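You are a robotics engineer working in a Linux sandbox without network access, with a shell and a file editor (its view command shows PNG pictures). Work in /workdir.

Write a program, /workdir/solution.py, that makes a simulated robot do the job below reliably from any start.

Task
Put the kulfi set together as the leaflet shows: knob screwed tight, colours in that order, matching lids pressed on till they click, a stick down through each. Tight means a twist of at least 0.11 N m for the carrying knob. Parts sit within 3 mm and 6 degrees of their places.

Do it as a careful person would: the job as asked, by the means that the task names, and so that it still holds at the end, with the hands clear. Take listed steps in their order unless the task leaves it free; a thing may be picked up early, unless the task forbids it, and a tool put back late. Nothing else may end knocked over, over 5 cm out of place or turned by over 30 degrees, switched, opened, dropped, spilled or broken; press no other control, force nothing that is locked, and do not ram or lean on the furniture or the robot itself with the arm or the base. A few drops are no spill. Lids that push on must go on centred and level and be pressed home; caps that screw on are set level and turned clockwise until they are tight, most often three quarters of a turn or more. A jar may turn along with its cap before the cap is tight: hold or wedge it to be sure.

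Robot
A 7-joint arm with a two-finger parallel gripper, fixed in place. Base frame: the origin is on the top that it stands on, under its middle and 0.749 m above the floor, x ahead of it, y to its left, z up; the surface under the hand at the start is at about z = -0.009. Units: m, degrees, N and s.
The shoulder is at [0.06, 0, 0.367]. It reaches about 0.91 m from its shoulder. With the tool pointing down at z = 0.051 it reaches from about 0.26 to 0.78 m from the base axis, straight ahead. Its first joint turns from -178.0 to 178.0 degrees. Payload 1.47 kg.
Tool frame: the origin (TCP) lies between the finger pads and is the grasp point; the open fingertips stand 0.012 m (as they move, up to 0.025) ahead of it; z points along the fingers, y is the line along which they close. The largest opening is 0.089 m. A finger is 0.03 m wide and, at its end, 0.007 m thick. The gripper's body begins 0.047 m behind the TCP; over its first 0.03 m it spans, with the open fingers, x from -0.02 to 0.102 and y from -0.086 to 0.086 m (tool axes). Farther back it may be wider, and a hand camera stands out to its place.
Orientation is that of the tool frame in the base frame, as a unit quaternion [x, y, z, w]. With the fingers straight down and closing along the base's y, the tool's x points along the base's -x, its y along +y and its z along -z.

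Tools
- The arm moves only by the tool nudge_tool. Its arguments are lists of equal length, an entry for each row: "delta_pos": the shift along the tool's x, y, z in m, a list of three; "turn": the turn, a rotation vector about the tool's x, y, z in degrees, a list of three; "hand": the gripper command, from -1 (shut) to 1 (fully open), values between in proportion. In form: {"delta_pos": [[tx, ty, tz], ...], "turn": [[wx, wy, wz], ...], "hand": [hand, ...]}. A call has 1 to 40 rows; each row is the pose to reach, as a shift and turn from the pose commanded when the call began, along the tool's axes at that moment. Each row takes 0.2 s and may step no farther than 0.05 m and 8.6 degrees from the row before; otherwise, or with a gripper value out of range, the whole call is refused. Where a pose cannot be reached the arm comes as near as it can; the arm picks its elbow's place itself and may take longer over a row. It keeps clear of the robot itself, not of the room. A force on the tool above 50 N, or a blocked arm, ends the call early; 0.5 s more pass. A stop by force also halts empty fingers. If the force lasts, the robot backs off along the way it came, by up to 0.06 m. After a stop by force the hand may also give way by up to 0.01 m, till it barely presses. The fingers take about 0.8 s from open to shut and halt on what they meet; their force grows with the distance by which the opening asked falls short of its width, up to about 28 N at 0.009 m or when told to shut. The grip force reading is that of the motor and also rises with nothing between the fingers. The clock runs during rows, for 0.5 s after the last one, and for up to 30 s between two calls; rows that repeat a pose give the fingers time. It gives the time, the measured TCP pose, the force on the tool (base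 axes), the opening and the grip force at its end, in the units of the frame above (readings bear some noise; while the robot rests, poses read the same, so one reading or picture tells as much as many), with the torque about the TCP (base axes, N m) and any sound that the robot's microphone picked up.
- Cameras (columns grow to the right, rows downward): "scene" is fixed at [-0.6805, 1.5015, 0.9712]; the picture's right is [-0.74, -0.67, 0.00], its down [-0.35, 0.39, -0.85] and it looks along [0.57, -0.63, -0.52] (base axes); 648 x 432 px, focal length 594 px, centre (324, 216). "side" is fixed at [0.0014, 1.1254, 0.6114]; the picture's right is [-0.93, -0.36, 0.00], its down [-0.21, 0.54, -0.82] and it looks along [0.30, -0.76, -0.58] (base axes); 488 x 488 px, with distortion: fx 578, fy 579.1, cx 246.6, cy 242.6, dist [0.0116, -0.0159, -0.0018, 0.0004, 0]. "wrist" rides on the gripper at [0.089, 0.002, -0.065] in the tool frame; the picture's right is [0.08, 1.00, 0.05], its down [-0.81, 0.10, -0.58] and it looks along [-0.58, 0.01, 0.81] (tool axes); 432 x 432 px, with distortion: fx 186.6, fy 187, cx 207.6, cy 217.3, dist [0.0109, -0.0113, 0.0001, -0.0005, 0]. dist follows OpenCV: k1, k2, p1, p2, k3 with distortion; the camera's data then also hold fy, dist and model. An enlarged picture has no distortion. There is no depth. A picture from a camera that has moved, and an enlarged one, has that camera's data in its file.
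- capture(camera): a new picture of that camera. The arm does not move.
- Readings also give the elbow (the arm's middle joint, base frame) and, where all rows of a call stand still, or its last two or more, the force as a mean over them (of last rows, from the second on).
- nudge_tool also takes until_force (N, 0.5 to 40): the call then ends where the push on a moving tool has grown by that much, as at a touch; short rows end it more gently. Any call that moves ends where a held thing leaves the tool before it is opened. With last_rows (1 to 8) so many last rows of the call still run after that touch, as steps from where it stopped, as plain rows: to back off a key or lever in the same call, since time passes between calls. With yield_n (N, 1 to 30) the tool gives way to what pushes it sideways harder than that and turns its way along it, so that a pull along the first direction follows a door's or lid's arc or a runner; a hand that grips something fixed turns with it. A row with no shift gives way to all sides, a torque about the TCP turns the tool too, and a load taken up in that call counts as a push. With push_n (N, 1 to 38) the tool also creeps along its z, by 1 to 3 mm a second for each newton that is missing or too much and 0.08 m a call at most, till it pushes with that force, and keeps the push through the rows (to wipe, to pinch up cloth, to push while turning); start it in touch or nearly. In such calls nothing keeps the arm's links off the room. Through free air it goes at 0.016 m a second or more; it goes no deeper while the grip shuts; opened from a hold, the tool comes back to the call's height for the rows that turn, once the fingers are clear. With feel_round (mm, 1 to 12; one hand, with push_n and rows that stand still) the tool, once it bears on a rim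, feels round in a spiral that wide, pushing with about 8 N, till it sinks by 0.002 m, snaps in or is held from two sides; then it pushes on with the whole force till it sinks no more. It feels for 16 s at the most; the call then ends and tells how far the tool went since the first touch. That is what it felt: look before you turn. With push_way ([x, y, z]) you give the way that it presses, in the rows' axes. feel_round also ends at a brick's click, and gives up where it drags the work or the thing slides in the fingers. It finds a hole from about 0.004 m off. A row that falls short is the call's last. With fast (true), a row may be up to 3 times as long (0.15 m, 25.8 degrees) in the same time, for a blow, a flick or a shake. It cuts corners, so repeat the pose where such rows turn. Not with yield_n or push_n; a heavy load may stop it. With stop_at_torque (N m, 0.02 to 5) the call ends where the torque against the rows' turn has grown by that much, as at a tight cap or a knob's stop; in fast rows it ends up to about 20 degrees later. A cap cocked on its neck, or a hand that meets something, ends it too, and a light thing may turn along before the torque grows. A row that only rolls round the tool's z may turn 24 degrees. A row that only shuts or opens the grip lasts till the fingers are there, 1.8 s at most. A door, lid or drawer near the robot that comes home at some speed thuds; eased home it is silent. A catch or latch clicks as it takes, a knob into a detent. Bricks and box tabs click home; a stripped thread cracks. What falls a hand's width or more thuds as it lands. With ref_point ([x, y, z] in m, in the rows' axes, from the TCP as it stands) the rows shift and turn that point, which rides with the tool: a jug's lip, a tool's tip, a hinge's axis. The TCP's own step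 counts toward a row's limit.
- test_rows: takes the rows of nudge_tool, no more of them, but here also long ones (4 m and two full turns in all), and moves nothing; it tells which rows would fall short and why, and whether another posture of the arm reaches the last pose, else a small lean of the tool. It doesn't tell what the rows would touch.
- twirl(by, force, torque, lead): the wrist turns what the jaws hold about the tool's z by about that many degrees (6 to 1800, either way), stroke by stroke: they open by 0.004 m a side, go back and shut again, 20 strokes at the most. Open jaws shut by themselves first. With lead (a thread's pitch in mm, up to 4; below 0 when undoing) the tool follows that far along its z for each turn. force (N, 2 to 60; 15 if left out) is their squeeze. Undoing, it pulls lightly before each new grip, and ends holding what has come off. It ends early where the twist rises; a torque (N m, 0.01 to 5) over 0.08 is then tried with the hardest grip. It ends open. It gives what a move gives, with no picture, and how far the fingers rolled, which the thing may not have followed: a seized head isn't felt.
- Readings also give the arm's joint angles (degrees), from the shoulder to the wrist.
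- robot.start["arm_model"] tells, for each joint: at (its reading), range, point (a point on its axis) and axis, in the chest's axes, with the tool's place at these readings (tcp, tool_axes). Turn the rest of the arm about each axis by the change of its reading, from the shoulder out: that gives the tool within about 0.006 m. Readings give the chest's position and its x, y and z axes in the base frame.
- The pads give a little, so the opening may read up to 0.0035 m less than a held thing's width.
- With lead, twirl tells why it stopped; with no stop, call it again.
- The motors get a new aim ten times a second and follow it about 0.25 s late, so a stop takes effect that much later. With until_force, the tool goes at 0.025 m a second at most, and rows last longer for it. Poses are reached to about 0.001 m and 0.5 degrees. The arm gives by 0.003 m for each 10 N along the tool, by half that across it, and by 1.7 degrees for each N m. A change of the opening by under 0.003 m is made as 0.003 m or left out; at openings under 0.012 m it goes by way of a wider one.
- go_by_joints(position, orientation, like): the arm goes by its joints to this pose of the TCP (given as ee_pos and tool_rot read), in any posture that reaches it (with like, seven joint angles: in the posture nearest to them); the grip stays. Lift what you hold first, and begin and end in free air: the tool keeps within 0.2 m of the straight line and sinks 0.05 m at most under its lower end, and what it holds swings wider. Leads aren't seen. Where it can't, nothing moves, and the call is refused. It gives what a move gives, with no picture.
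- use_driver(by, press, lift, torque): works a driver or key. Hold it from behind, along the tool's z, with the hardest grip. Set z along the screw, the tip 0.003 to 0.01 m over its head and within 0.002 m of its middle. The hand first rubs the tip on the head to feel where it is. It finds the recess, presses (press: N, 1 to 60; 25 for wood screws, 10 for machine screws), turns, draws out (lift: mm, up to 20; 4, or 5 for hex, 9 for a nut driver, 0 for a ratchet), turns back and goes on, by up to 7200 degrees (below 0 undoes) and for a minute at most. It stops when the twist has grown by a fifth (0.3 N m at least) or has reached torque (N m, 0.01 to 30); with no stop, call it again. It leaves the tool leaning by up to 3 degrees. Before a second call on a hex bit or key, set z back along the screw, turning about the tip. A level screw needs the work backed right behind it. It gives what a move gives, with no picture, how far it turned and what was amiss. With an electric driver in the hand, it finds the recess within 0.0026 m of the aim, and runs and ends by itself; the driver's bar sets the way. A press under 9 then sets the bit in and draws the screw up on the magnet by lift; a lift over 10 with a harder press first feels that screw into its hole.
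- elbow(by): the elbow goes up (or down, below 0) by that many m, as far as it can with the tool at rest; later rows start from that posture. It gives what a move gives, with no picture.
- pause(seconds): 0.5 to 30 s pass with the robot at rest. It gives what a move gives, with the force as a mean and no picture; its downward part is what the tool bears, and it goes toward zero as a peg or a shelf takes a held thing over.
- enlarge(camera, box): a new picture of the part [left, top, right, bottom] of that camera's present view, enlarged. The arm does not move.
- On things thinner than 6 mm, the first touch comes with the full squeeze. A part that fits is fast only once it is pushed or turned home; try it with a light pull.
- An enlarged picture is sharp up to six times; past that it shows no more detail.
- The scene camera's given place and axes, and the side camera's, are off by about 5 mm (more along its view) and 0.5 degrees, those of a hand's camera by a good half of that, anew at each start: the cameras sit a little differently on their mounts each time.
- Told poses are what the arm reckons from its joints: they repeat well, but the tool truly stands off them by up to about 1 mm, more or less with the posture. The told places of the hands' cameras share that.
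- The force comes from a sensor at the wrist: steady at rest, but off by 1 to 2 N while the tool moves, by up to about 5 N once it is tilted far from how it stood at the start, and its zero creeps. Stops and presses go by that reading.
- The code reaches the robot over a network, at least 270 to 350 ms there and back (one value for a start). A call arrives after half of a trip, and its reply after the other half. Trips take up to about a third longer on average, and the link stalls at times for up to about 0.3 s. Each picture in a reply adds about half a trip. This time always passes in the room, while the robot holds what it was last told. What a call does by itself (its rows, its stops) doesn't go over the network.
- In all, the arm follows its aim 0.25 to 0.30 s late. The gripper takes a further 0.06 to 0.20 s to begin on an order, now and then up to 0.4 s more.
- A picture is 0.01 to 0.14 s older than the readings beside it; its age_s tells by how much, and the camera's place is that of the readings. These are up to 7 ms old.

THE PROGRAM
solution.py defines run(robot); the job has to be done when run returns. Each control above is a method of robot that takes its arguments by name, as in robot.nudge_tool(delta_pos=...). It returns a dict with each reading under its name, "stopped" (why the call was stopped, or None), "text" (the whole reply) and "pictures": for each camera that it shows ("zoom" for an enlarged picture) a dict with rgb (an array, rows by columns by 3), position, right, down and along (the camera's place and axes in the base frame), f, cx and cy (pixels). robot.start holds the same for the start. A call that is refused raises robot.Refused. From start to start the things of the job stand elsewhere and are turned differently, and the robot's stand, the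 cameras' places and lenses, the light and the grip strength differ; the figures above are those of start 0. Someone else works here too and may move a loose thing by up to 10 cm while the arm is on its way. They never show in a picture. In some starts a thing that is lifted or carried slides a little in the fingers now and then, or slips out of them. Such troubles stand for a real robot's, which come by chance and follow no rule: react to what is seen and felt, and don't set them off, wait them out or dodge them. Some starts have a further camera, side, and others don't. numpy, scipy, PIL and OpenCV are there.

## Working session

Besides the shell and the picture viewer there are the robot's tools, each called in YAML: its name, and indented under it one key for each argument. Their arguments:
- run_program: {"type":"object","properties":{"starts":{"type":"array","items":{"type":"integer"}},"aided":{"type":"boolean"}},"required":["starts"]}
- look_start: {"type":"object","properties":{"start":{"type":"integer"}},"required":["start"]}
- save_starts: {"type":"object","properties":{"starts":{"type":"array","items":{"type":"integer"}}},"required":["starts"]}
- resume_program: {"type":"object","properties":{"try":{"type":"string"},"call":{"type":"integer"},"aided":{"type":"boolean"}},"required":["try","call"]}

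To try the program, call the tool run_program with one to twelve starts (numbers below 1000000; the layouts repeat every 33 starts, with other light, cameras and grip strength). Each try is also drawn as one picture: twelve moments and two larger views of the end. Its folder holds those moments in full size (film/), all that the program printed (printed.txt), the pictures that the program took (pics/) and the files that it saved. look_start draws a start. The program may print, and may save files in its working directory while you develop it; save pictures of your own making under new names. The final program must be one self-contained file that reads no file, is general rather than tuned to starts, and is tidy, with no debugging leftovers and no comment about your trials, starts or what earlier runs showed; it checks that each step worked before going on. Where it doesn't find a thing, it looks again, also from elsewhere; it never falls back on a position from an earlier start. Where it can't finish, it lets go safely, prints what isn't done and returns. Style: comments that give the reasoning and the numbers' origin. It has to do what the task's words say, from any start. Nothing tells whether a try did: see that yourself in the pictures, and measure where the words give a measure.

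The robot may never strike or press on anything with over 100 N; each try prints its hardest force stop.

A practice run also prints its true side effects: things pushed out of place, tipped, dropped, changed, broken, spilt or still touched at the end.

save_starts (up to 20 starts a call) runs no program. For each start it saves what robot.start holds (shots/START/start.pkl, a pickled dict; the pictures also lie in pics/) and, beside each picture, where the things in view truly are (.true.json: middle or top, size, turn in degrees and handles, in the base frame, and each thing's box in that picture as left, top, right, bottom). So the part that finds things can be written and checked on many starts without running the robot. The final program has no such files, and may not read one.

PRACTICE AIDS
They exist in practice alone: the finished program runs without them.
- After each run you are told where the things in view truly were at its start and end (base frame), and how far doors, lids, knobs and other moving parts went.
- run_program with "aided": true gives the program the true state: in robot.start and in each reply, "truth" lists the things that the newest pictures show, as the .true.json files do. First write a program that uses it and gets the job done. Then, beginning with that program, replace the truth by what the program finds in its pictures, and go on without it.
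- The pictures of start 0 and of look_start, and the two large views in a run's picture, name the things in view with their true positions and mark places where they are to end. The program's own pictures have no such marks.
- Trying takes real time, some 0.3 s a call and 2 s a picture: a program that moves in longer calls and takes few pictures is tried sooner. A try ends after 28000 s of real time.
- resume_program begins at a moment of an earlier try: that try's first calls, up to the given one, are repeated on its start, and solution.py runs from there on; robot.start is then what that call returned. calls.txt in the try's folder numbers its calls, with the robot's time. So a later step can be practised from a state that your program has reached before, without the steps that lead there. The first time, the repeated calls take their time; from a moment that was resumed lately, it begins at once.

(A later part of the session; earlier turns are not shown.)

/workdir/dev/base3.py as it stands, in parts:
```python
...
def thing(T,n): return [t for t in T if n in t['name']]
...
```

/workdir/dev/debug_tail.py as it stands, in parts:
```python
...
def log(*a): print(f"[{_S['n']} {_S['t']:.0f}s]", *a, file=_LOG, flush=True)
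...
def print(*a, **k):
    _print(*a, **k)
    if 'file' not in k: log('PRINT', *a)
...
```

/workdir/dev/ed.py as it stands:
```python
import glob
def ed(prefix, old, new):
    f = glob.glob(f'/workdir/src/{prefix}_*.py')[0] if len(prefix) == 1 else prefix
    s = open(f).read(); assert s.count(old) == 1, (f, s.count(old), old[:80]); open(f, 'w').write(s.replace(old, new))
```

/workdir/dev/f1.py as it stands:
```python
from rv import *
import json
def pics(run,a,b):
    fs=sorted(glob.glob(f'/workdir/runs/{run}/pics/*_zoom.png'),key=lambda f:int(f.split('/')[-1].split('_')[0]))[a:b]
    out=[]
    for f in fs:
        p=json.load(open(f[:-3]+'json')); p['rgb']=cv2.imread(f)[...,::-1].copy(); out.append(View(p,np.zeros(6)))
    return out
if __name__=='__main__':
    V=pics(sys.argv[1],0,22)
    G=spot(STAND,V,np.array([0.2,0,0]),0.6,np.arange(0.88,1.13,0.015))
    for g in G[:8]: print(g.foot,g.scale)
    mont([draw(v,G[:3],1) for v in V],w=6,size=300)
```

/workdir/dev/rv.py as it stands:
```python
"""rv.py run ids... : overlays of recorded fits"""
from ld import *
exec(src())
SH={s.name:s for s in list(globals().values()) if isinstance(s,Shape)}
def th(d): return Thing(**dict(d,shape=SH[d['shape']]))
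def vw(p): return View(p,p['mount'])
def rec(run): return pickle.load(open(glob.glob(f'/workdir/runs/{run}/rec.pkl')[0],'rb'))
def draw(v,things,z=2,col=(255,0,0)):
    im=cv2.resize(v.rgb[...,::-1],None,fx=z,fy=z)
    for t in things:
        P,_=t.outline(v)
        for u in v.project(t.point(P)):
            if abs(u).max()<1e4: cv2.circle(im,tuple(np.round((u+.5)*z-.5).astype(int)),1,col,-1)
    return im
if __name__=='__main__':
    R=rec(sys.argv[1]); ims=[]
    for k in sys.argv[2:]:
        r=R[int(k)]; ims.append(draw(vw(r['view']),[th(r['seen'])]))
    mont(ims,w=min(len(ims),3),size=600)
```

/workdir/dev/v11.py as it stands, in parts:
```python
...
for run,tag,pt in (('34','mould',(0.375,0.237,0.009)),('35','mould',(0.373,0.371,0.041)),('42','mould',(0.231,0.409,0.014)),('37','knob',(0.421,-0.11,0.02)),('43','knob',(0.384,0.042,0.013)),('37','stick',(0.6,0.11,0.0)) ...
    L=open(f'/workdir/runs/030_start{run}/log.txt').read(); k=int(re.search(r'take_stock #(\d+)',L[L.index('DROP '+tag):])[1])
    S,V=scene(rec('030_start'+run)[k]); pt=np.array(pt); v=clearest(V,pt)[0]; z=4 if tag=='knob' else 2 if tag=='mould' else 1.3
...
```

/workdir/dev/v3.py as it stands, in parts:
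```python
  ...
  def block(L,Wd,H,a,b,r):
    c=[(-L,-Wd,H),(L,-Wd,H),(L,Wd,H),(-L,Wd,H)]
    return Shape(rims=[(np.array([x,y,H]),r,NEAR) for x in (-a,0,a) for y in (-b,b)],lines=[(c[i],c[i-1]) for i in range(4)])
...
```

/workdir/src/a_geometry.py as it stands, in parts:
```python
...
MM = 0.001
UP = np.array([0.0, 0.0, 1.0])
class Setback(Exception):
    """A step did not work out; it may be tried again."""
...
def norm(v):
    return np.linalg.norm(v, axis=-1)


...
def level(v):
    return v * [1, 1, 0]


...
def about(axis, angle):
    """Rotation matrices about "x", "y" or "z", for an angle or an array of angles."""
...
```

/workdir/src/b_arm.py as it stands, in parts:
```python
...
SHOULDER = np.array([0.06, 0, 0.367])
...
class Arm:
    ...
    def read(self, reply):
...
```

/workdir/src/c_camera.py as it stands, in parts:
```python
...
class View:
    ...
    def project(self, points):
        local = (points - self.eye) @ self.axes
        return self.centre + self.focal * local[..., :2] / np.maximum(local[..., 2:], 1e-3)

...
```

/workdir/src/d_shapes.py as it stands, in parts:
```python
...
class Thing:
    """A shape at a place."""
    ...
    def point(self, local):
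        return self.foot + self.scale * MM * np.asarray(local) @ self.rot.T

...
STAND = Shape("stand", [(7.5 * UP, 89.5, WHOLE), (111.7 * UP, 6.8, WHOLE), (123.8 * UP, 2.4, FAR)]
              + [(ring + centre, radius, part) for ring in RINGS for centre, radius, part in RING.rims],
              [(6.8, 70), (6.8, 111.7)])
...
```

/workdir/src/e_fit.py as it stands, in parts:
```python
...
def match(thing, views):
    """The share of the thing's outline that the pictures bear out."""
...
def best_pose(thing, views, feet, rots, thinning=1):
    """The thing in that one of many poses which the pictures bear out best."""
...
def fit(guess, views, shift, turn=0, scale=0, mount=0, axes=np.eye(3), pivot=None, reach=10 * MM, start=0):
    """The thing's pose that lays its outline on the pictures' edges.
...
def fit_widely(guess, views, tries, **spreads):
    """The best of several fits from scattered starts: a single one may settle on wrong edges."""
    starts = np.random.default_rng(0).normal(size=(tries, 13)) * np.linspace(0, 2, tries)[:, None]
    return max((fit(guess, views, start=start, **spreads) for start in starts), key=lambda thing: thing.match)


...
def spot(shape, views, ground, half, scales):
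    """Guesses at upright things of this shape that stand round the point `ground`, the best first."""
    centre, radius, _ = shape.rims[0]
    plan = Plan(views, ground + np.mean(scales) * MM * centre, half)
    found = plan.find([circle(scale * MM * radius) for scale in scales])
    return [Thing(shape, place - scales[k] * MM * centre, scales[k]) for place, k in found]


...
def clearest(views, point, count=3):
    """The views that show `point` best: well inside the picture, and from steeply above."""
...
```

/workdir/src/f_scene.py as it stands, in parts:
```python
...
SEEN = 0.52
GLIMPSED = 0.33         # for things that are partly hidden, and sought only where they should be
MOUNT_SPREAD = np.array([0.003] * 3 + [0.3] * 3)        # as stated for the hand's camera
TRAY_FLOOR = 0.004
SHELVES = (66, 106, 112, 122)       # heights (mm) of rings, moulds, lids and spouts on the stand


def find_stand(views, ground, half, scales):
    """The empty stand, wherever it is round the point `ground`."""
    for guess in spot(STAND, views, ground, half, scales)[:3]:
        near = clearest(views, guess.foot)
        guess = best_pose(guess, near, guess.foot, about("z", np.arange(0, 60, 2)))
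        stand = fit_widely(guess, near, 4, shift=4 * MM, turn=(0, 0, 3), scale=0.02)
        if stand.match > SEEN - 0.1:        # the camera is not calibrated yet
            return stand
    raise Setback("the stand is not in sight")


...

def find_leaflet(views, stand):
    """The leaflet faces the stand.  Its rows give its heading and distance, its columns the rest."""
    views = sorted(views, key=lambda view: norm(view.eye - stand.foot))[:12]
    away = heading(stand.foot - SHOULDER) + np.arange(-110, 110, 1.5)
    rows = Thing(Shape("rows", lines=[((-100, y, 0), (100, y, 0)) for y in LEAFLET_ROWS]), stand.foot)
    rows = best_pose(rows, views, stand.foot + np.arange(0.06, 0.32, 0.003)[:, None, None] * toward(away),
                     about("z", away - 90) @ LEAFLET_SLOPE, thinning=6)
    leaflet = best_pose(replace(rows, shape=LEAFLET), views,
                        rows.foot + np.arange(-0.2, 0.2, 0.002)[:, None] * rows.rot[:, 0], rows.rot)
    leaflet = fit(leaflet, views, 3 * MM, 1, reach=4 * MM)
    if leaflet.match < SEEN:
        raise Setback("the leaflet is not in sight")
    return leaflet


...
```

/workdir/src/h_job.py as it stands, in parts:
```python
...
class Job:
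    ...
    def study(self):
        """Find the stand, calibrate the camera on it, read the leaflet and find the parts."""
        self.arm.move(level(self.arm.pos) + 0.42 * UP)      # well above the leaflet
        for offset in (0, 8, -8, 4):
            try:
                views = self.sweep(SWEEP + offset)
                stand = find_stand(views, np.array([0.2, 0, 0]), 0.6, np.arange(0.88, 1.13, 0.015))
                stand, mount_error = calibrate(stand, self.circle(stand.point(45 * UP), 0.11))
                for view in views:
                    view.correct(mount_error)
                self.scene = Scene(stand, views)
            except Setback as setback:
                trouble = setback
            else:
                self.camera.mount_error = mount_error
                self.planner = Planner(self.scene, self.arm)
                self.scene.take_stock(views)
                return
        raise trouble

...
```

View /workdir/dev/m0.png

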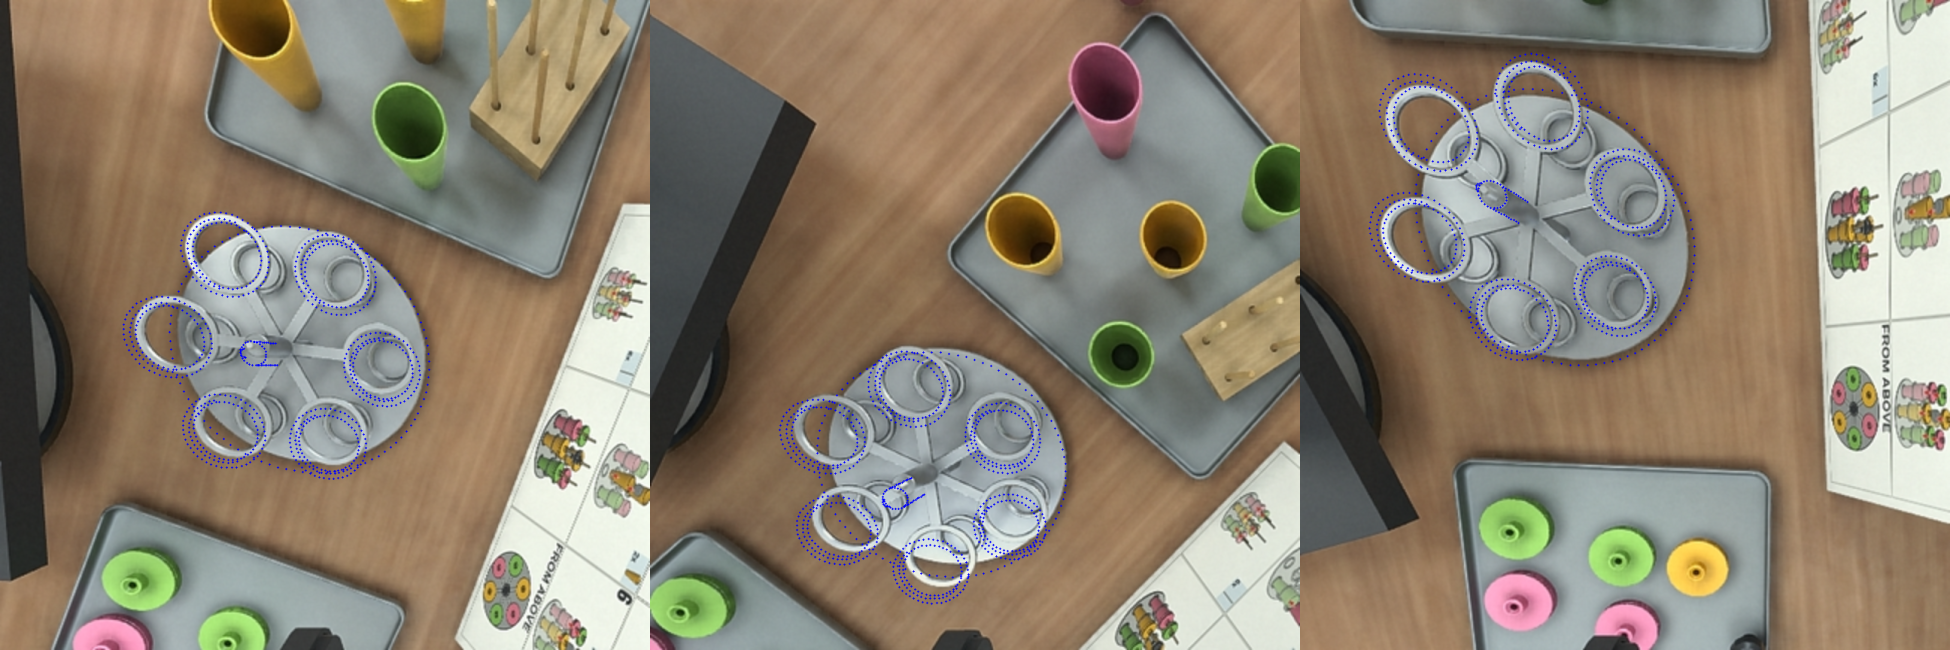

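```bash
cd /workdir/dev; cp -r ../src ../backup/src_031; python3 - <<'E'
from ed import ed
s=open('/workdir/src/f_scene.py').read()
a=s.index('def find_stand('); b=s.index('def find_leaflet(')
new='''def sight_stand(view, ground):
    """The empty stand as one picture shows it near the point `ground`.  Its size and distance are
    right only in their ratio."""
    fits = [fit_widely(best_pose(guess, [view], guess.foot, about("z", np.arange(0, 60, 2))), [view], 4,
                       shift=4 * MM, turn=(0, 0, 3), scale=0.02) for guess in spot(STAND, [view], ground, 0.14, SCALES)[:2]]
    return max(fits + [Thing(STAND, ground)], key=lambda thing: thing.match)


def find_stand(views):
    """About where the empty stand is on the table."""
    for guess in spot(STAND, views, np.array([0.2, 0, 0]), 0.6, SCALES)[:3]:
        for view in clearest(views, guess.foot):
            stand = sight_stand(view, guess.foot)
            if stand.match > SEEN:
                return stand
    raise Setback("the stand is not in sight")


def calibrate(stand, views):
    """The stand's pose and size, and the camera's mount error, from views taken all round it."""
    sightings = {view: sight_stand(view, stand.foot) for view in views}
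    views = [view for view in views if sightings[view].match > SEEN]
    if len(views) < 4:
        raise Setback("the stand could not be viewed from all round")
    # In each view, foot = eye + the camera's shift + scale * ray.  That gives a start for the fit.
    rays = [(sightings[view].foot - view.eye)[:, None] / sightings[view].scale for view in views]
    system = np.block([[np.eye(3), -view.axes, -ray] for view, ray in zip(views, rays)] + [[0.2 * np.eye(3, 7, 3)]])
    solved = np.linalg.lstsq(system, np.ravel([view.eye for view in views] + [np.zeros(3)]), rcond=None)[0]
    start = np.concatenate([np.zeros(7), solved[3:6] / MOUNT_SPREAD[:3], np.zeros(3)])
    stand = replace(sightings[views[0]], foot=solved[:3], scale=solved[6])
    stand = fit(stand, views, 5 * MM, (0, 0, 3), 0.03, MOUNT_SPREAD, reach=6 * MM, start=start)
    if min(match(stand, [view]) for view in views) < SEEN:
        raise Setback("the views of the stand disagree")
    return stand, views[0].mount_error


'''
s=s[:a]+new+s[b:]
s=s.replace('''TRAY_FLOOR = 0.004
''','''SCALES = np.arange(0.85, 1.16, 0.015)       # the set's sizes, as they seem at a wrongly guessed height
TRAY_FLOOR = 0.004
''')
open('/workdir/src/f_scene.py','w').write(s)
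ed('h','''find_stand(views, np.array([0.2, 0, 0]), 0.6, np.arange(0.88, 1.13, 0.015))''','''find_stand(views)''')
E
cat > f3.py <<'E'
from f1 import *
import re,os
np.set_printoptions(precision=1)
runs=sorted(d.split('/')[-1] for d in glob.glob('/workdir/runs/0[23]*') if os.path.exists(d+'/log.txt') and d.split('/')[-1][:3]>='022')
for run in runs[int(sys.argv[1])::2]:
    V=pics(run,0,30)
    n=next((i for i,v in enumerate(V) if not(abs(norm(level(v.eye-SHOULDER))-0.37)<0.004 and v.eye[2]>0.48)),22)
    t=time.time()
    try:
        s=find_stand(V[:min(n,22)])
        C=V[n:n+5]; C=[v for v in C if abs(v.project(s.point(45*UP))-216).max()<100]
        ms=[sight_stand(v,s.foot).match for v in C]
        s2,m=calibrate(s,C)
        L=[l for l in open(f'/workdir/runs/{run}/log.txt') if ' study ' in l]
        print(run,n,f'{s.match:.2f} {s.scale:.2f}',f'{min(ms):.2f}',len(C),s2.foot*1000,f'{s2.match:.2f} {s2.scale:.3f}',m*[1000,1000,1000,10,10,10],'|',re.sub(r'tilt 0.0 | \[\'.*','',L[0].split('stand ')[1].strip()) if L else '',flush=True)
    except Setback as e: print(run,'FAIL',e,n)
E
(OMP_NUM_THREADS=1 python3 f3.py 0 > f3a.txt 2>&1 &) ; OMP_NUM_THREADS=1 timeout 560 python3 f3.py 1 > f3b.txt 2>&1; sleep 10; cat f3a.txt f3b.txt | sort | tr -s ' '
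```

```text
023_start100 22 0.71 0.98 0.69 5 [294.2 120.5 -8.3] 0.74 1.000 [ 2. 1.7 -0.8 3.5 2.3 -4.2] | [294.2 120.5 -8.3] m 0.74 s 1.000 mount [ 2. 1.7 -0.8 3.5 2.3 -4.2]
023_start102 22 0.56 0.97 0.77 5 [ 259.5 -413.5 -8.3] 0.79 0.976 [-0.3 1.1 4.7 3. 0.1 -3.2] | [ 259.5 -413.5 -8.3] m 0.79 s 0.976 mount [-0.3 1.1 4.7 3. 0.1 -3.1]
023_start107 22 0.76 1.06 0.79 5 [255.4 191.4 -2.4] 0.81 1.063 [ 1.8 1.6 0.1 -0. -2. 1.2] | [255.4 191.4 -2.4] m 0.81 s 1.063 mount [ 1.8 1.6 0.1 -0. -2. 1.1]
023_start111 22 0.65 0.98 0.73 5 [ 297.9 -367.2 -1.2] 0.77 0.975 [ 2.4 -2. 6.8 2.7 -1.1 1.5] | [ 297.9 -367.2 -1.2] m 0.77 s 0.975 mount [ 2.4 -2. 6.9 2.7 -1.2 1.6]
023_start114 22 0.72 1.00 0.69 5 [280.2 42. -9.5] 0.76 1.021 [-1.5 1.1 -1.2 2.1 3.5 -0.9] | [280.2 42. -9.5] m 0.76 s 1.020 mount [-1.5 1.1 -1.2 2.1 3.5 -0.9]
023_start118 22 0.72 0.96 0.75 5 [285.1 168.5 -0.9] 0.78 0.962 [ 4.6 1.2 1.8 -0.2 -1.1 8.5] | [285.1 168.5 -0.9] m 0.78 s 0.962 mount [ 4.6 1.2 1.8 -0.2 -1.1 8.5]
023_start119 22 0.73 1.08 0.73 5 [247.5 107.4 -3. ] 0.76 1.082 [ 2.2 1.4 -0.6 3.2 2. 0.5] | [247.5 107.4 -3. ] m 0.76 s 1.082 mount [ 2.2 1.4 -0.5 3.1 2. 0.4]
023_start124 22 0.72 0.95 0.66 5 [290.1 62.2 -2.2] 0.72 0.962 [ 2.9 -2.1 -1.9 2.9 0.6 -0. ] | [290.1 62.2 -2.1] m 0.72 s 0.962 mount [ 2.9 -2.1 -1.9 2.9 0.6 -0.1]
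025_start100 22 0.71 0.98 0.68 5 [294.2 120.4 -8.2] 0.74 0.999 [ 1.6 2.1 -0.5 4.4 3.8 -6.4] | [294.2 120.4 -8.2] m 0.74 s 0.999 mount [ 1.6 2.1 -0.5 4.4 3.7 -6.4]
025_start102 22 0.56 0.97 0.77 5 [ 259.4 -413.6 -8.5] 0.79 0.977 [-0.4 1.2 4.8 3.2 0.6 -5.1] | [ 259.4 -413.6 -8.5] m 0.79 s 0.977 mount [-0.4 1.2 4.8 3.2 0.6 -5.1]
025_start107 22 0.76 1.06 0.79 5 [255.4 191.4 -2.2] 0.82 1.060 [ 2.1 1.5 0.6 0. -3. 2.6] | [255.4 191.4 -2.2] m 0.82 s 1.060 mount [ 2.1 1.5 0.6 0. -3. 2.6]
025_start132 22 0.70 0.98 0.73 5 [290.7 360.5 -8.4] 0.75 0.993 [-1.6 -2.7 2.7 3.6 0.1 2.7] | [290.7 360.5 -8.4] m 0.75 s 0.993 mount [-1.6 -2.7 2.7 3.6 0.1 2.7]
025_start135 22 0.53 0.96 0.75 5 [ 260.1 -414. -8.4] 0.76 0.974 [-0.8 -0.6 3.2 -0.2 1.6 2. ] | [ 260.1 -414. -8.4] m 0.76 s 0.974 mount [-0.8 -0.6 3.2 -0.2 1.6 1.9]
025_start140 22 0.76 1.06 0.77 5 [255.3 189.9 -3.9] 0.80 1.065 [ 0.8 0.1 2.2 3.5 1.8 -2.2] | [255.3 189.9 -3.8] m 0.80 s 1.065 mount [ 0.8 0.1 2.3 3.5 1.8 -2.2]
025_start144 22 0.64 0.98 0.74 5 [ 298. -366.5 -0.4] 0.76 0.976 [ 1.4 -1.8 4.3 0.3 1.7 1.1] | [ 298. -366.5 -0.5] m 0.76 s 0.976 mount [ 1.4 -1.9 4.4 0.3 1.8 1. ]
025_start151 22 0.76 0.97 0.75 5 [285.5 167.4 0.5] 0.77 0.963 [ 4. -1.5 5.5 0. -4. 1.1] | [285.5 167.4 0.5] m 0.77 s 0.963 mount [ 4. -1.5 5.5 0.1 -4. 1.1]
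029_start165 22 0.66 0.98 0.73 5 [290.5 359.9 -9.9] 0.75 0.997 [ 1.1 -1.6 3.7 1. 0.2 -0.1] | [290.5 359.9 -9.9] m 0.75 s 0.997 mount [ 1.1 -1.6 3.7 1. 0.2 -0.1]
029_start168 22 0.53 0.96 0.72 5 [ 259.8 -413.9 -8.3] 0.77 0.973 [ 1.5 1.3 1.3 2.4 -4.1 -0.6] | [ 259.8 -413.9 -8.3] m 0.77 s 0.973 mount [ 1.5 1.2 1.3 2.4 -4.1 -0.5]
029_start173 22 0.73 1.06 0.71 5 [255.1 191.4 -2.7] 0.76 1.060 [ 0.7 -3.8 1.2 -0.7 -2.4 1.6] | [255.1 191.4 -2.7] m 0.76 s 1.060 mount [ 0.7 -3.8 1.2 -0.7 -2.4 1.6]
029_start177 22 0.62 0.97 0.68 5 [ 297.9 -366.6 -2.2] 0.73 0.982 [ 2. -1.3 -3.2 3.2 -1.1 -0.4] | [ 297.9 -366.6 -2.2] m 0.73 s 0.982 mount [ 2.1 -1.3 -3.1 3.2 -1.1 -0.4]
029_start184 22 0.74 0.96 0.75 5 [285.9 167.7 -1.2] 0.76 0.964 [ 2.8 -0.8 -1.7 -0.8 3. -2.7] | [285.9 167.7 -1.2] m 0.76 s 0.964 mount [ 2.8 -0.8 -1.7 -0.8 3. -2.7]
029_start185 22 0.82 1.07 0.76 5 [248.3 107.1 -2.7] 0.81 1.081 [-1.7 -1.5 -0.9 -0.1 -0.2 -3.9] | [248.3 107.1 -2.7] m 0.81 s 1.081 mount [-1.7 -1.4 -0.9 -0.1 -0.2 -3.9]
030_start34 22 0.73 0.99 0.72 5 [293.8 120.3 -8.6] 0.76 1.002 [ 1.9 -3.7 0.8 0.3 -0.1 -2.4] | [293.8 120.3 -8.5] m 0.76 s 1.002 mount [ 1.9 -3.7 0.8 0.3 -0.2 -2.4]
030_start35 22 0.73 0.99 0.78 5 [329.4 153.7 -0.7] 0.79 0.982 [3.5 0.8 7.2 1.2 1.6 0.8] | [329.4 153.7 -0.7] m 0.79 s 0.982 mount [3.5 0.8 7.2 1.2 1.6 0.8]
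030_start37 22 0.67 1.07 0.73 5 [437. 67.4 0.3] 0.76 1.074 [-2.1 1.6 -2.4 -0.3 2.5 -2.3] | [437. 67.4 0.3] m 0.76 s 1.074 mount [-2.1 1.6 -2.4 -0.3 2.5 -2.3]
030_start38 22 0.72 0.94 0.67 5 [445.1 49.4 0.4] 0.75 0.946 [ 1.6 -0.4 -3.4 4.1 0.7 -1.3] | [445.1 49.4 0.4] m 0.75 s 0.946 mount [ 1.6 -0.4 -3.4 4. 0.8 -1.3]
030_start39 22 0.76 1.02 0.77 5 [268.1 171.4 -5.8] 0.79 1.020 [ 2.8 -1. 5.9 0.9 1.8 1.3] | [268.1 171.4 -5.8] m 0.79 s 1.020 mount [ 2.8 -1. 5.9 0.9 1.8 1.3]
030_start42 22 0.75 1.00 0.77 5 [309. 134.5 -7. ] 0.77 1.010 [ 1.2 -4. -0.8 -1.1 1.8 -0.4] | [309. 134.5 -7. ] m 0.77 s 1.010 mount [ 1.2 -3.9 -0.8 -1.1 1.8 -0.4]
030_start43 22 0.76 1.03 0.70 5 [256.2 169.3 -9.1] 0.74 1.051 [ 1.9 -0.3 -1.3 0.9 -0.1 0.4] | [256.2 169.3 -9.1] m 0.74 s 1.051 mount [ 1.9 -0.3 -1.3 0.9 -0.1 0.5]
030_start44 22 0.68 1.02 0.73 5 [293.4 292.7 -1.8] 0.75 1.012 [ 5.5 0.1 6. 3.7 0.3 -1.2] | [293.4 292.7 -1.7] m 0.75 s 1.012 mount [ 5.5 0.1 6. 3.7 0.3 -1.2]
031_start132 22 0.69 0.98 0.71 5 [290.7 360.3 -8.8] 0.75 0.994 [-1.3 -2.9 2.6 3.2 -0.4 3.2] | [290.7 360.3 -8.8] m 0.75 s 0.994 mount [-1.3 -2.9 2.6 3.2 -0.4 3.1]
031_start208 FAIL the stand could not be viewed from all round 22
031_start209 22 0.70 1.00 0.75 5 [293.6 291.8 -0.9] 0.77 1.015 [ 2.2 0. -7.2 -3.1 -1.3 -0.3] | [293.6 291.8 -0.9] m 0.77 s 1.015 mount [ 2.2 0. -7.3 -3. -1.3 -0.3]
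031_start211 22 0.73 1.07 0.73 5 [308.9 62. -5. ] 0.76 1.072 [-0.5 -4. 2.9 2.5 0.8 -1.5] | [308.9 62. -4.9] m 0.76 s 1.072 mount [-0.5 -4. 2.9 2.5 0.8 -1.5]
031_start212 22 0.74 1.06 0.73 5 [331.3 62.3 -4.7] 0.78 1.072 [-1.9 -0.3 1.1 3.3 -2.3 -0.3] | [331.3 62.3 -4.7] m 0.78 s 1.072 mount [-1.9 -0.3 1.1 3.3 -2.3 -0.2]
031_start213 FAIL the stand could not be viewed from all round 22
031_start214 22 0.76 1.05 0.77 5 [280.9 183.9 -0.2] 0.80 1.043 [ 5.9 1.9 2.6 -1.7 -1. 1.9] | [280.9 183.9 -0.2] m 0.80 s 1.044 mount [ 5.9 1.9 2.6 -1.7 -1. 1.8]
031_start215 22 0.70 0.92 0.73 5 [318.3 248. -0.1] 0.77 0.923 [-1.8 -0.2 -3.2 -0.3 -0.7 -4.1] | [318.3 248. -0.1] m 0.77 s 0.923 mount [-1.8 -0.2 -3.2 -0.3 -0.7 -4.1]
031_start219 22 0.70 1.04 0.74 5 [ 389.2 -133.4 -5.5] 0.79 1.049 [ 3.7 -0.9 -0.4 2.7 -1. 4.3] | [ 389.2 -133.4 -5.5] m 0.79 s 1.049 mount [ 3.7 -0.9 -0.3 2.7 -1. 4.4]
031_start220 22 0.75 0.97 0.75 5 [285.9 159.1 -6. ] 0.79 0.978 [-1.1 -2.3 -0.4 -0.5 2.1 -1.6] | [285.9 159.1 -6.1] m 0.79 s 0.978 mount [-1.1 -2.4 -0.4 -0.6 2.2 -1.6]
031_start222 22 0.77 0.99 0.76 5 [ 269.4 -155.8 -1. ] 0.79 1.001 [ 4. 2.8 -3.8 2.8 2.3 -3.2] | [ 269.4 -155.8 -1. ] m 0.79 s 1.001 mount [ 4. 2.8 -3.8 2.8 2.3 -3.2]
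```

```bash
cd /workdir/dev; python3 - <<'E'
from ed import ed
ed('f','''        for view in clearest(views, guess.foot):
            stand = sight_stand(view, guess.foot)
            if stand.match > SEEN:
                return stand
''','''        stand = plainest(sight_stand(view, guess.foot) for view in clearest(views, guess.foot))
        if stand.match > GLIMPSED:
            return stand
''')
ed('f','''max(fits + [Thing(STAND, ground)], key=lambda thing: thing.match)''','''plainest(fits + [Thing(STAND, ground)])''')
ed('f','''max(blocks, key=lambda thing: thing.match, default=None)''','''plainest(blocks)''')
ed('f','''max(found, key=lambda thing: thing.match)''','''plainest(found)''')
ed('e','''    return max(fits, key=lambda thing: thing.match)
''','''    return plainest(fits)
''')
ed('e','''max((fit(guess, views, start=start, **spreads) for start in starts), key=lambda thing: thing.match)''','''plainest(fit(guess, views, start=start, **spreads) for start in starts)''')
ed('e','''def fit_widely(''','''def plainest(things):
    return max(things, key=lambda thing: thing.match, default=None)


def fit_widely(''')
E
cat > f4.py <<'E'
from f1 import *
for run in ['031_start213','031_start208','029_start168','025_start135']:
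    s=find_stand(pics(run,0,22)); print(s.foot,s.scale,s.match)
E
python3 f4.py
grep -v REFUSED ../runs/031_start219/log.txt | grep -v '^      [a-z]' | awk '/\[42[0-9] /{p=1} p' | cut -c1-220 | head -90
```

```text
[ 0.2853  0.0354 -0.0005] 0.998633411875519 0.795906420221781
[ 0.2612  0.1709 -0.0005] 1.0223929776113063 0.7760295493857212
[ 0.2561 -0.4145  0.0005] 0.9590267234575083 0.6415378342793636
[ 0.2575 -0.4116  0.0012] 0.9642088481624339 0.6815279277304732
[420 831s] press None F [ 1.2 -0.2  8.8] max [-1.4  1.1 22.9]
[423 836s]   #62 measure_inspect yellow lid [ 372.5 -199.5   98.9] tilt 0.3 m 0.76 d(tool) [-0.3 -0.4  0.7] turn [-0.   0.3 -0. ]
[423 836s] persist> ======== yellow lid r 0.353 real 950
[425 839s] approach> grip [  81.1 -302.4   41.8] yaw 26 lean -5 q [-103.  -23.   19.  151.    6.   56.  -30.]
[428 846s] approach at [-100.    2.   15.  158.   -6.   25.  -19.]
[429 846s]   #63 recheck yellow lid [  78.5 -302.5   -0.9] tilt 0.0 m 0.86 d(tool) [0.8 2.3 2.6] turn [0. 0. 0.]
[429 846s] recheck yellow lid [  78.5 -302.5   -0.9] tilt 0.0 m 0.86
[431 848s]   #64 measure_straddle yellow lid [  78.5 -302.5   -0.4] tilt 0.1 m 0.83 d(tool) [-0.  -0.  -0.4] turn [-0.1  0.   0. ]
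[433 853s] close opening 14.7 of 14.9 held [ 1.3 -0.1 40.3] F [-0.3  0.3  0.7] q [-96.  20.   6. 156. -26.  11.  -5.]
[433 853s] approach> grip [407.5 -67.8 139.4] yaw 11 lean -5 q [-11. -12.   1. 143.  -1.  55. -10.]
[436 861s] TEXT go_by_joints [0.4078, -0.0675, 0.2505] 0.004 [-0.3, 0.7, 0.6] stopped: the held thing left the tool; the commanded pose is now the measured one
[436 861s] SETBACK Slipped it slipped out of the fingers
[476 904s] follow_stand black stand [ 388.9 -132.    -5.5] tilt 0.0 m 0.79 yaw -164.3
[492 934s] follow_stand black stand [ 389.6 -132.9   -5.5] tilt 0.0 m 0.79 yaw -164.4
[492 934s] take_stock #65
[507 989s]   #66 look_round yellow lid [483.1 161.    1. ] tilt 16.1 m 0.40 d(tool) [-1.4 -0.6  1.2] turn [-2.2 -5.6 -1.7]
[522 1015s]   #67 look_round yellow lid [483.2 160.9   2.5] tilt 16.2 m 0.41 d(tool) [-1.1 -1.  -0.2] turn [-3.8 -5.3 -2.6]
[522 1015s] look_round [2, 2, 3, 3, 3, 2, 2]
      * pink lid [ 114.9 -397.2   -0.4] tilt 0.0 m 0.79
      * green lid [  28.6 -256.5    0.8] tilt 0.0 m 0.78
[522 1015s] SETBACK Unseen no yellow lid is in sight
[559 1057s] follow_stand black stand [ 388.8 -132.    -5.5] tilt 0.0 m 0.79 yaw -164.3
[575 1086s] follow_stand black stand [ 389.5 -132.9   -5.5] tilt 0.0 m 0.79 yaw -164.5
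[575 1086s] take_stock #68
[590 1142s]   #69 look_round yellow lid [484.5 161.1   4.8] tilt 30.4 m 0.44 d(tool) [-0.3  0.4 -0.5] turn [ 1.9 -9.4  2.5]
[605 1168s]   #70 look_round yellow lid [484.4 161.1   5.2] tilt 29.3 m 0.43 d(tool) [-0.3  0.3 -0.9] turn [ 1.8 -8.3  2.4]
[605 1168s] look_round [2, 2, 3, 3, 3, 2, 2]
      * green lid [  28.6 -256.     1.2] tilt 0.0 m 0.78
      * pink lid [ 114.9 -398.     1.2] tilt 0.0 m 0.76
[605 1168s] SETBACK Unseen no yellow lid is in sight
[646 1213s] follow_stand black stand [ 388.9 -132.    -5.5] tilt 0.0 m 0.79 yaw -164.3
[662 1243s] follow_stand black stand [ 389.5 -133.    -5.5] tilt 0.0 m 0.79 yaw -164.4
[662 1243s] take_stock #71
[677 1298s]   #72 look_round yellow lid [483.5 160.9   4.3] tilt 23.3 m 0.42 d(tool) [ 0.1 -0.4 -2.1] turn [ 0.7 -8.9 -0.3]
[692 1324s]   #73 look_round yellow lid [483.3 160.8   3.2] tilt 22.0 m 0.41 d(tool) [-0.4 -0.5 -1.2] turn [ 0.9 -7.5 -0.1]
[692 1324s] look_round [2, 2, 3, 3, 3, 2, 2]
      * green lid [  28.7 -256.6    1.1] tilt 0.0 m 0.80
      * pink lid [ 115.  -397.4   -0.1] tilt 0.0 m 0.80
[692 1324s] SETBACK Unseen no yellow lid is in sight
[729 1366s] follow_stand black stand [ 389.  -131.9   -5.5] tilt 0.0 m 0.79 yaw -164.4
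[745 1395s] follow_stand black stand [ 389.3 -133.    -5.5] tilt 0.0 m 0.79 yaw -164.4
[745 1395s] take_stock #74
[760 1450s]   #75 look_round yellow lid [482.4 162.4   6.7] tilt 7.4 m 0.42 d(tool) [ 0.5  0.4 -3.5] turn [-1.  -7.7 -0.3]
[775 1476s]   #76 look_round yellow lid [482.5 162.5   6.3] tilt 8.1 m 0.43 d(tool) [-0.4  0.1 -2.1] turn [-4.1 -5.7 -1.8]
[775 1476s] look_round [2, 2, 3, 3, 3, 2, 2]
      * green lid [  28.4 -256.5    1.9] tilt 0.0 m 0.79
      * pink lid [ 114.8 -398.     1.8] tilt 0.0 m 0.78
[775 1476s] SETBACK Unseen no yellow lid is in sight
[816 1521s] follow_stand black stand [ 388.8 -132.1   -5.5] tilt 0.0 m 0.79 yaw -164.4
[832 1551s] follow_stand black stand [ 389.4 -133.    -5.5] tilt 0.0 m 0.79 yaw -164.4
[832 1551s] take_stock #77
[847 1606s]   #78 look_round yellow lid [483.7 160.7   5.9] tilt 27.2 m 0.46 d(tool) [ 0.1  0.9 -1.8] turn [  0.6 -13.1  -1.3]
[862 1632s]   #79 look_round yellow lid [483.6 160.8   5.5] tilt 26.1 m 0.44 d(tool) [-0.   0.7 -1.5] turn [ -0.2 -12.2  -1.7]
[862 1632s] look_round [2, 2, 3, 3, 3, 2, 2]
      * green lid [  28.2 -257.     2. ] tilt 0.0 m 0.80
      * pink lid [ 114.7 -397.5    0.6] tilt 0.0 m 0.78
[862 1632s] SETBACK Unseen no yellow lid is in sight
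[902 1677s] follow_stand black stand [ 388.8 -132.    -5.5] tilt 0.0 m 0.79 yaw -164.3
[918 1708s] follow_stand black stand [ 389.5 -133.2   -5.5] tilt 0.0 m 0.79 yaw -164.4
[918 1708s] take_stock #80
[933 1763s]   #81 look_round yellow lid [484.  163.    4.9] tilt 22.4 m 0.39 d(tool) [ 1.4  0.2 -5.5] turn [-0.5 -5.7  1.2]
[948 1789s]   #82 look_round yellow lid [483.3 161.4   4.2] tilt 12.5 m 0.43 d(tool) [-1.3 -0.3 -0.7] turn [-3.4 -6.3 -2. ]
[948 1789s] look_round [2, 2, 3, 3, 3, 2, 2]
      * pink lid [ 114.7 -397.3    0.3] tilt 0.0 m 0.79
      * green lid [  28.4 -256.5    1.2] tilt 0.0 m 0.79
[948 1789s] SETBACK Unseen no yellow lid is in sight
[985 1831s] follow_stand black stand [ 388.9 -132.2   -5.5] tilt 0.0 m 0.79 yaw -164.4
[1001 1861s] follow_stand black stand [ 389.6 -133.1   -5.5] tilt 0.0 m 0.79 yaw -164.5
[1001 1861s] take_stock #83
[1016 1917s]   #84 look_round yellow lid [483.5 161.    3.3] tilt 15.3 m 0.42 d(tool) [-1.5 -0.2  0.1] turn [-4.1 -3.9 -2.7]
[1031 1943s]   #85 look_round yellow lid [483.4 160.8   3.5] tilt 16.3 m 0.42 d(tool) [-1.3 -0.4 -0. ] turn [-4.  -4.9 -2.8]
[1031 1943s] look_round [2, 2, 3, 3, 3, 2, 2]
      * pink lid [ 114.5 -397.7    2.2] tilt 0.0 m 0.82
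      * green lid [  28.4 -256.1    1.6] tilt 0.0 m 0.79
[1031 1943s] SETBACK Unseen no yellow lid is in sight
[1072 1989s] follow_stand black stand [ 388.9 -132.    -5.5] tilt 0.0 m 0.79 yaw -164.3
[1088 2019s] follow_stand black stand [ 389.5 -133.    -5.5] tilt 0.0 m 0.79 yaw -164.4
[1088 2019s] take_stock #86
[1088 2019s] look_round [2, 2, 3, 3, 3, 2, 2]
      * green lid [  28.5 -256.8    1.3] tilt 0.0 m 0.81
      * pink lid [ 114.8 -397.3    1.1] tilt 0.0 m 0.78
      * yellow lid [480.1 163.8   4.1] tilt 0.0 m 0.61
[1089 2041s] approach> grip [480.1 163.8  42.9] yaw 139 lean 0 q [  53.    3.  -32.  128.    2.   50. -140.]
[1092 2048s] approach at [  53.   22.  -30.  132.   22.   30. -154.]
[1093 2048s]   #87 recheck yellow lid [481.4 162.9   9.4] tilt 0.0 m 0.53 d(tool) [-1.6 -0.4 -5.2] turn [0. 0. 0.]
[1093 2048s] recheck yellow lid [481.4 162.9   9.4] tilt 0.0 m 0.53
[1095 2050s]   #88 measure_straddle yellow lid [481.5 162.6   7.8] tilt 0.8 m 0.42 d(tool) [-0.1 -0.2  1.5] turn [ 0.6 -0.5 -0. ]
[1096 2054s] SETBACK Setback the fingers met something on the way to the yellow lid
[1099 2060s] approach> grip [481.4 162.9  48.2] yaw 109 lean 0 q [  48.    3.  -27.  128.    2.   50. -110.]
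[1102 2065s] approach at [  44.   20.  -22.  132.   14.   30. -119.]
```

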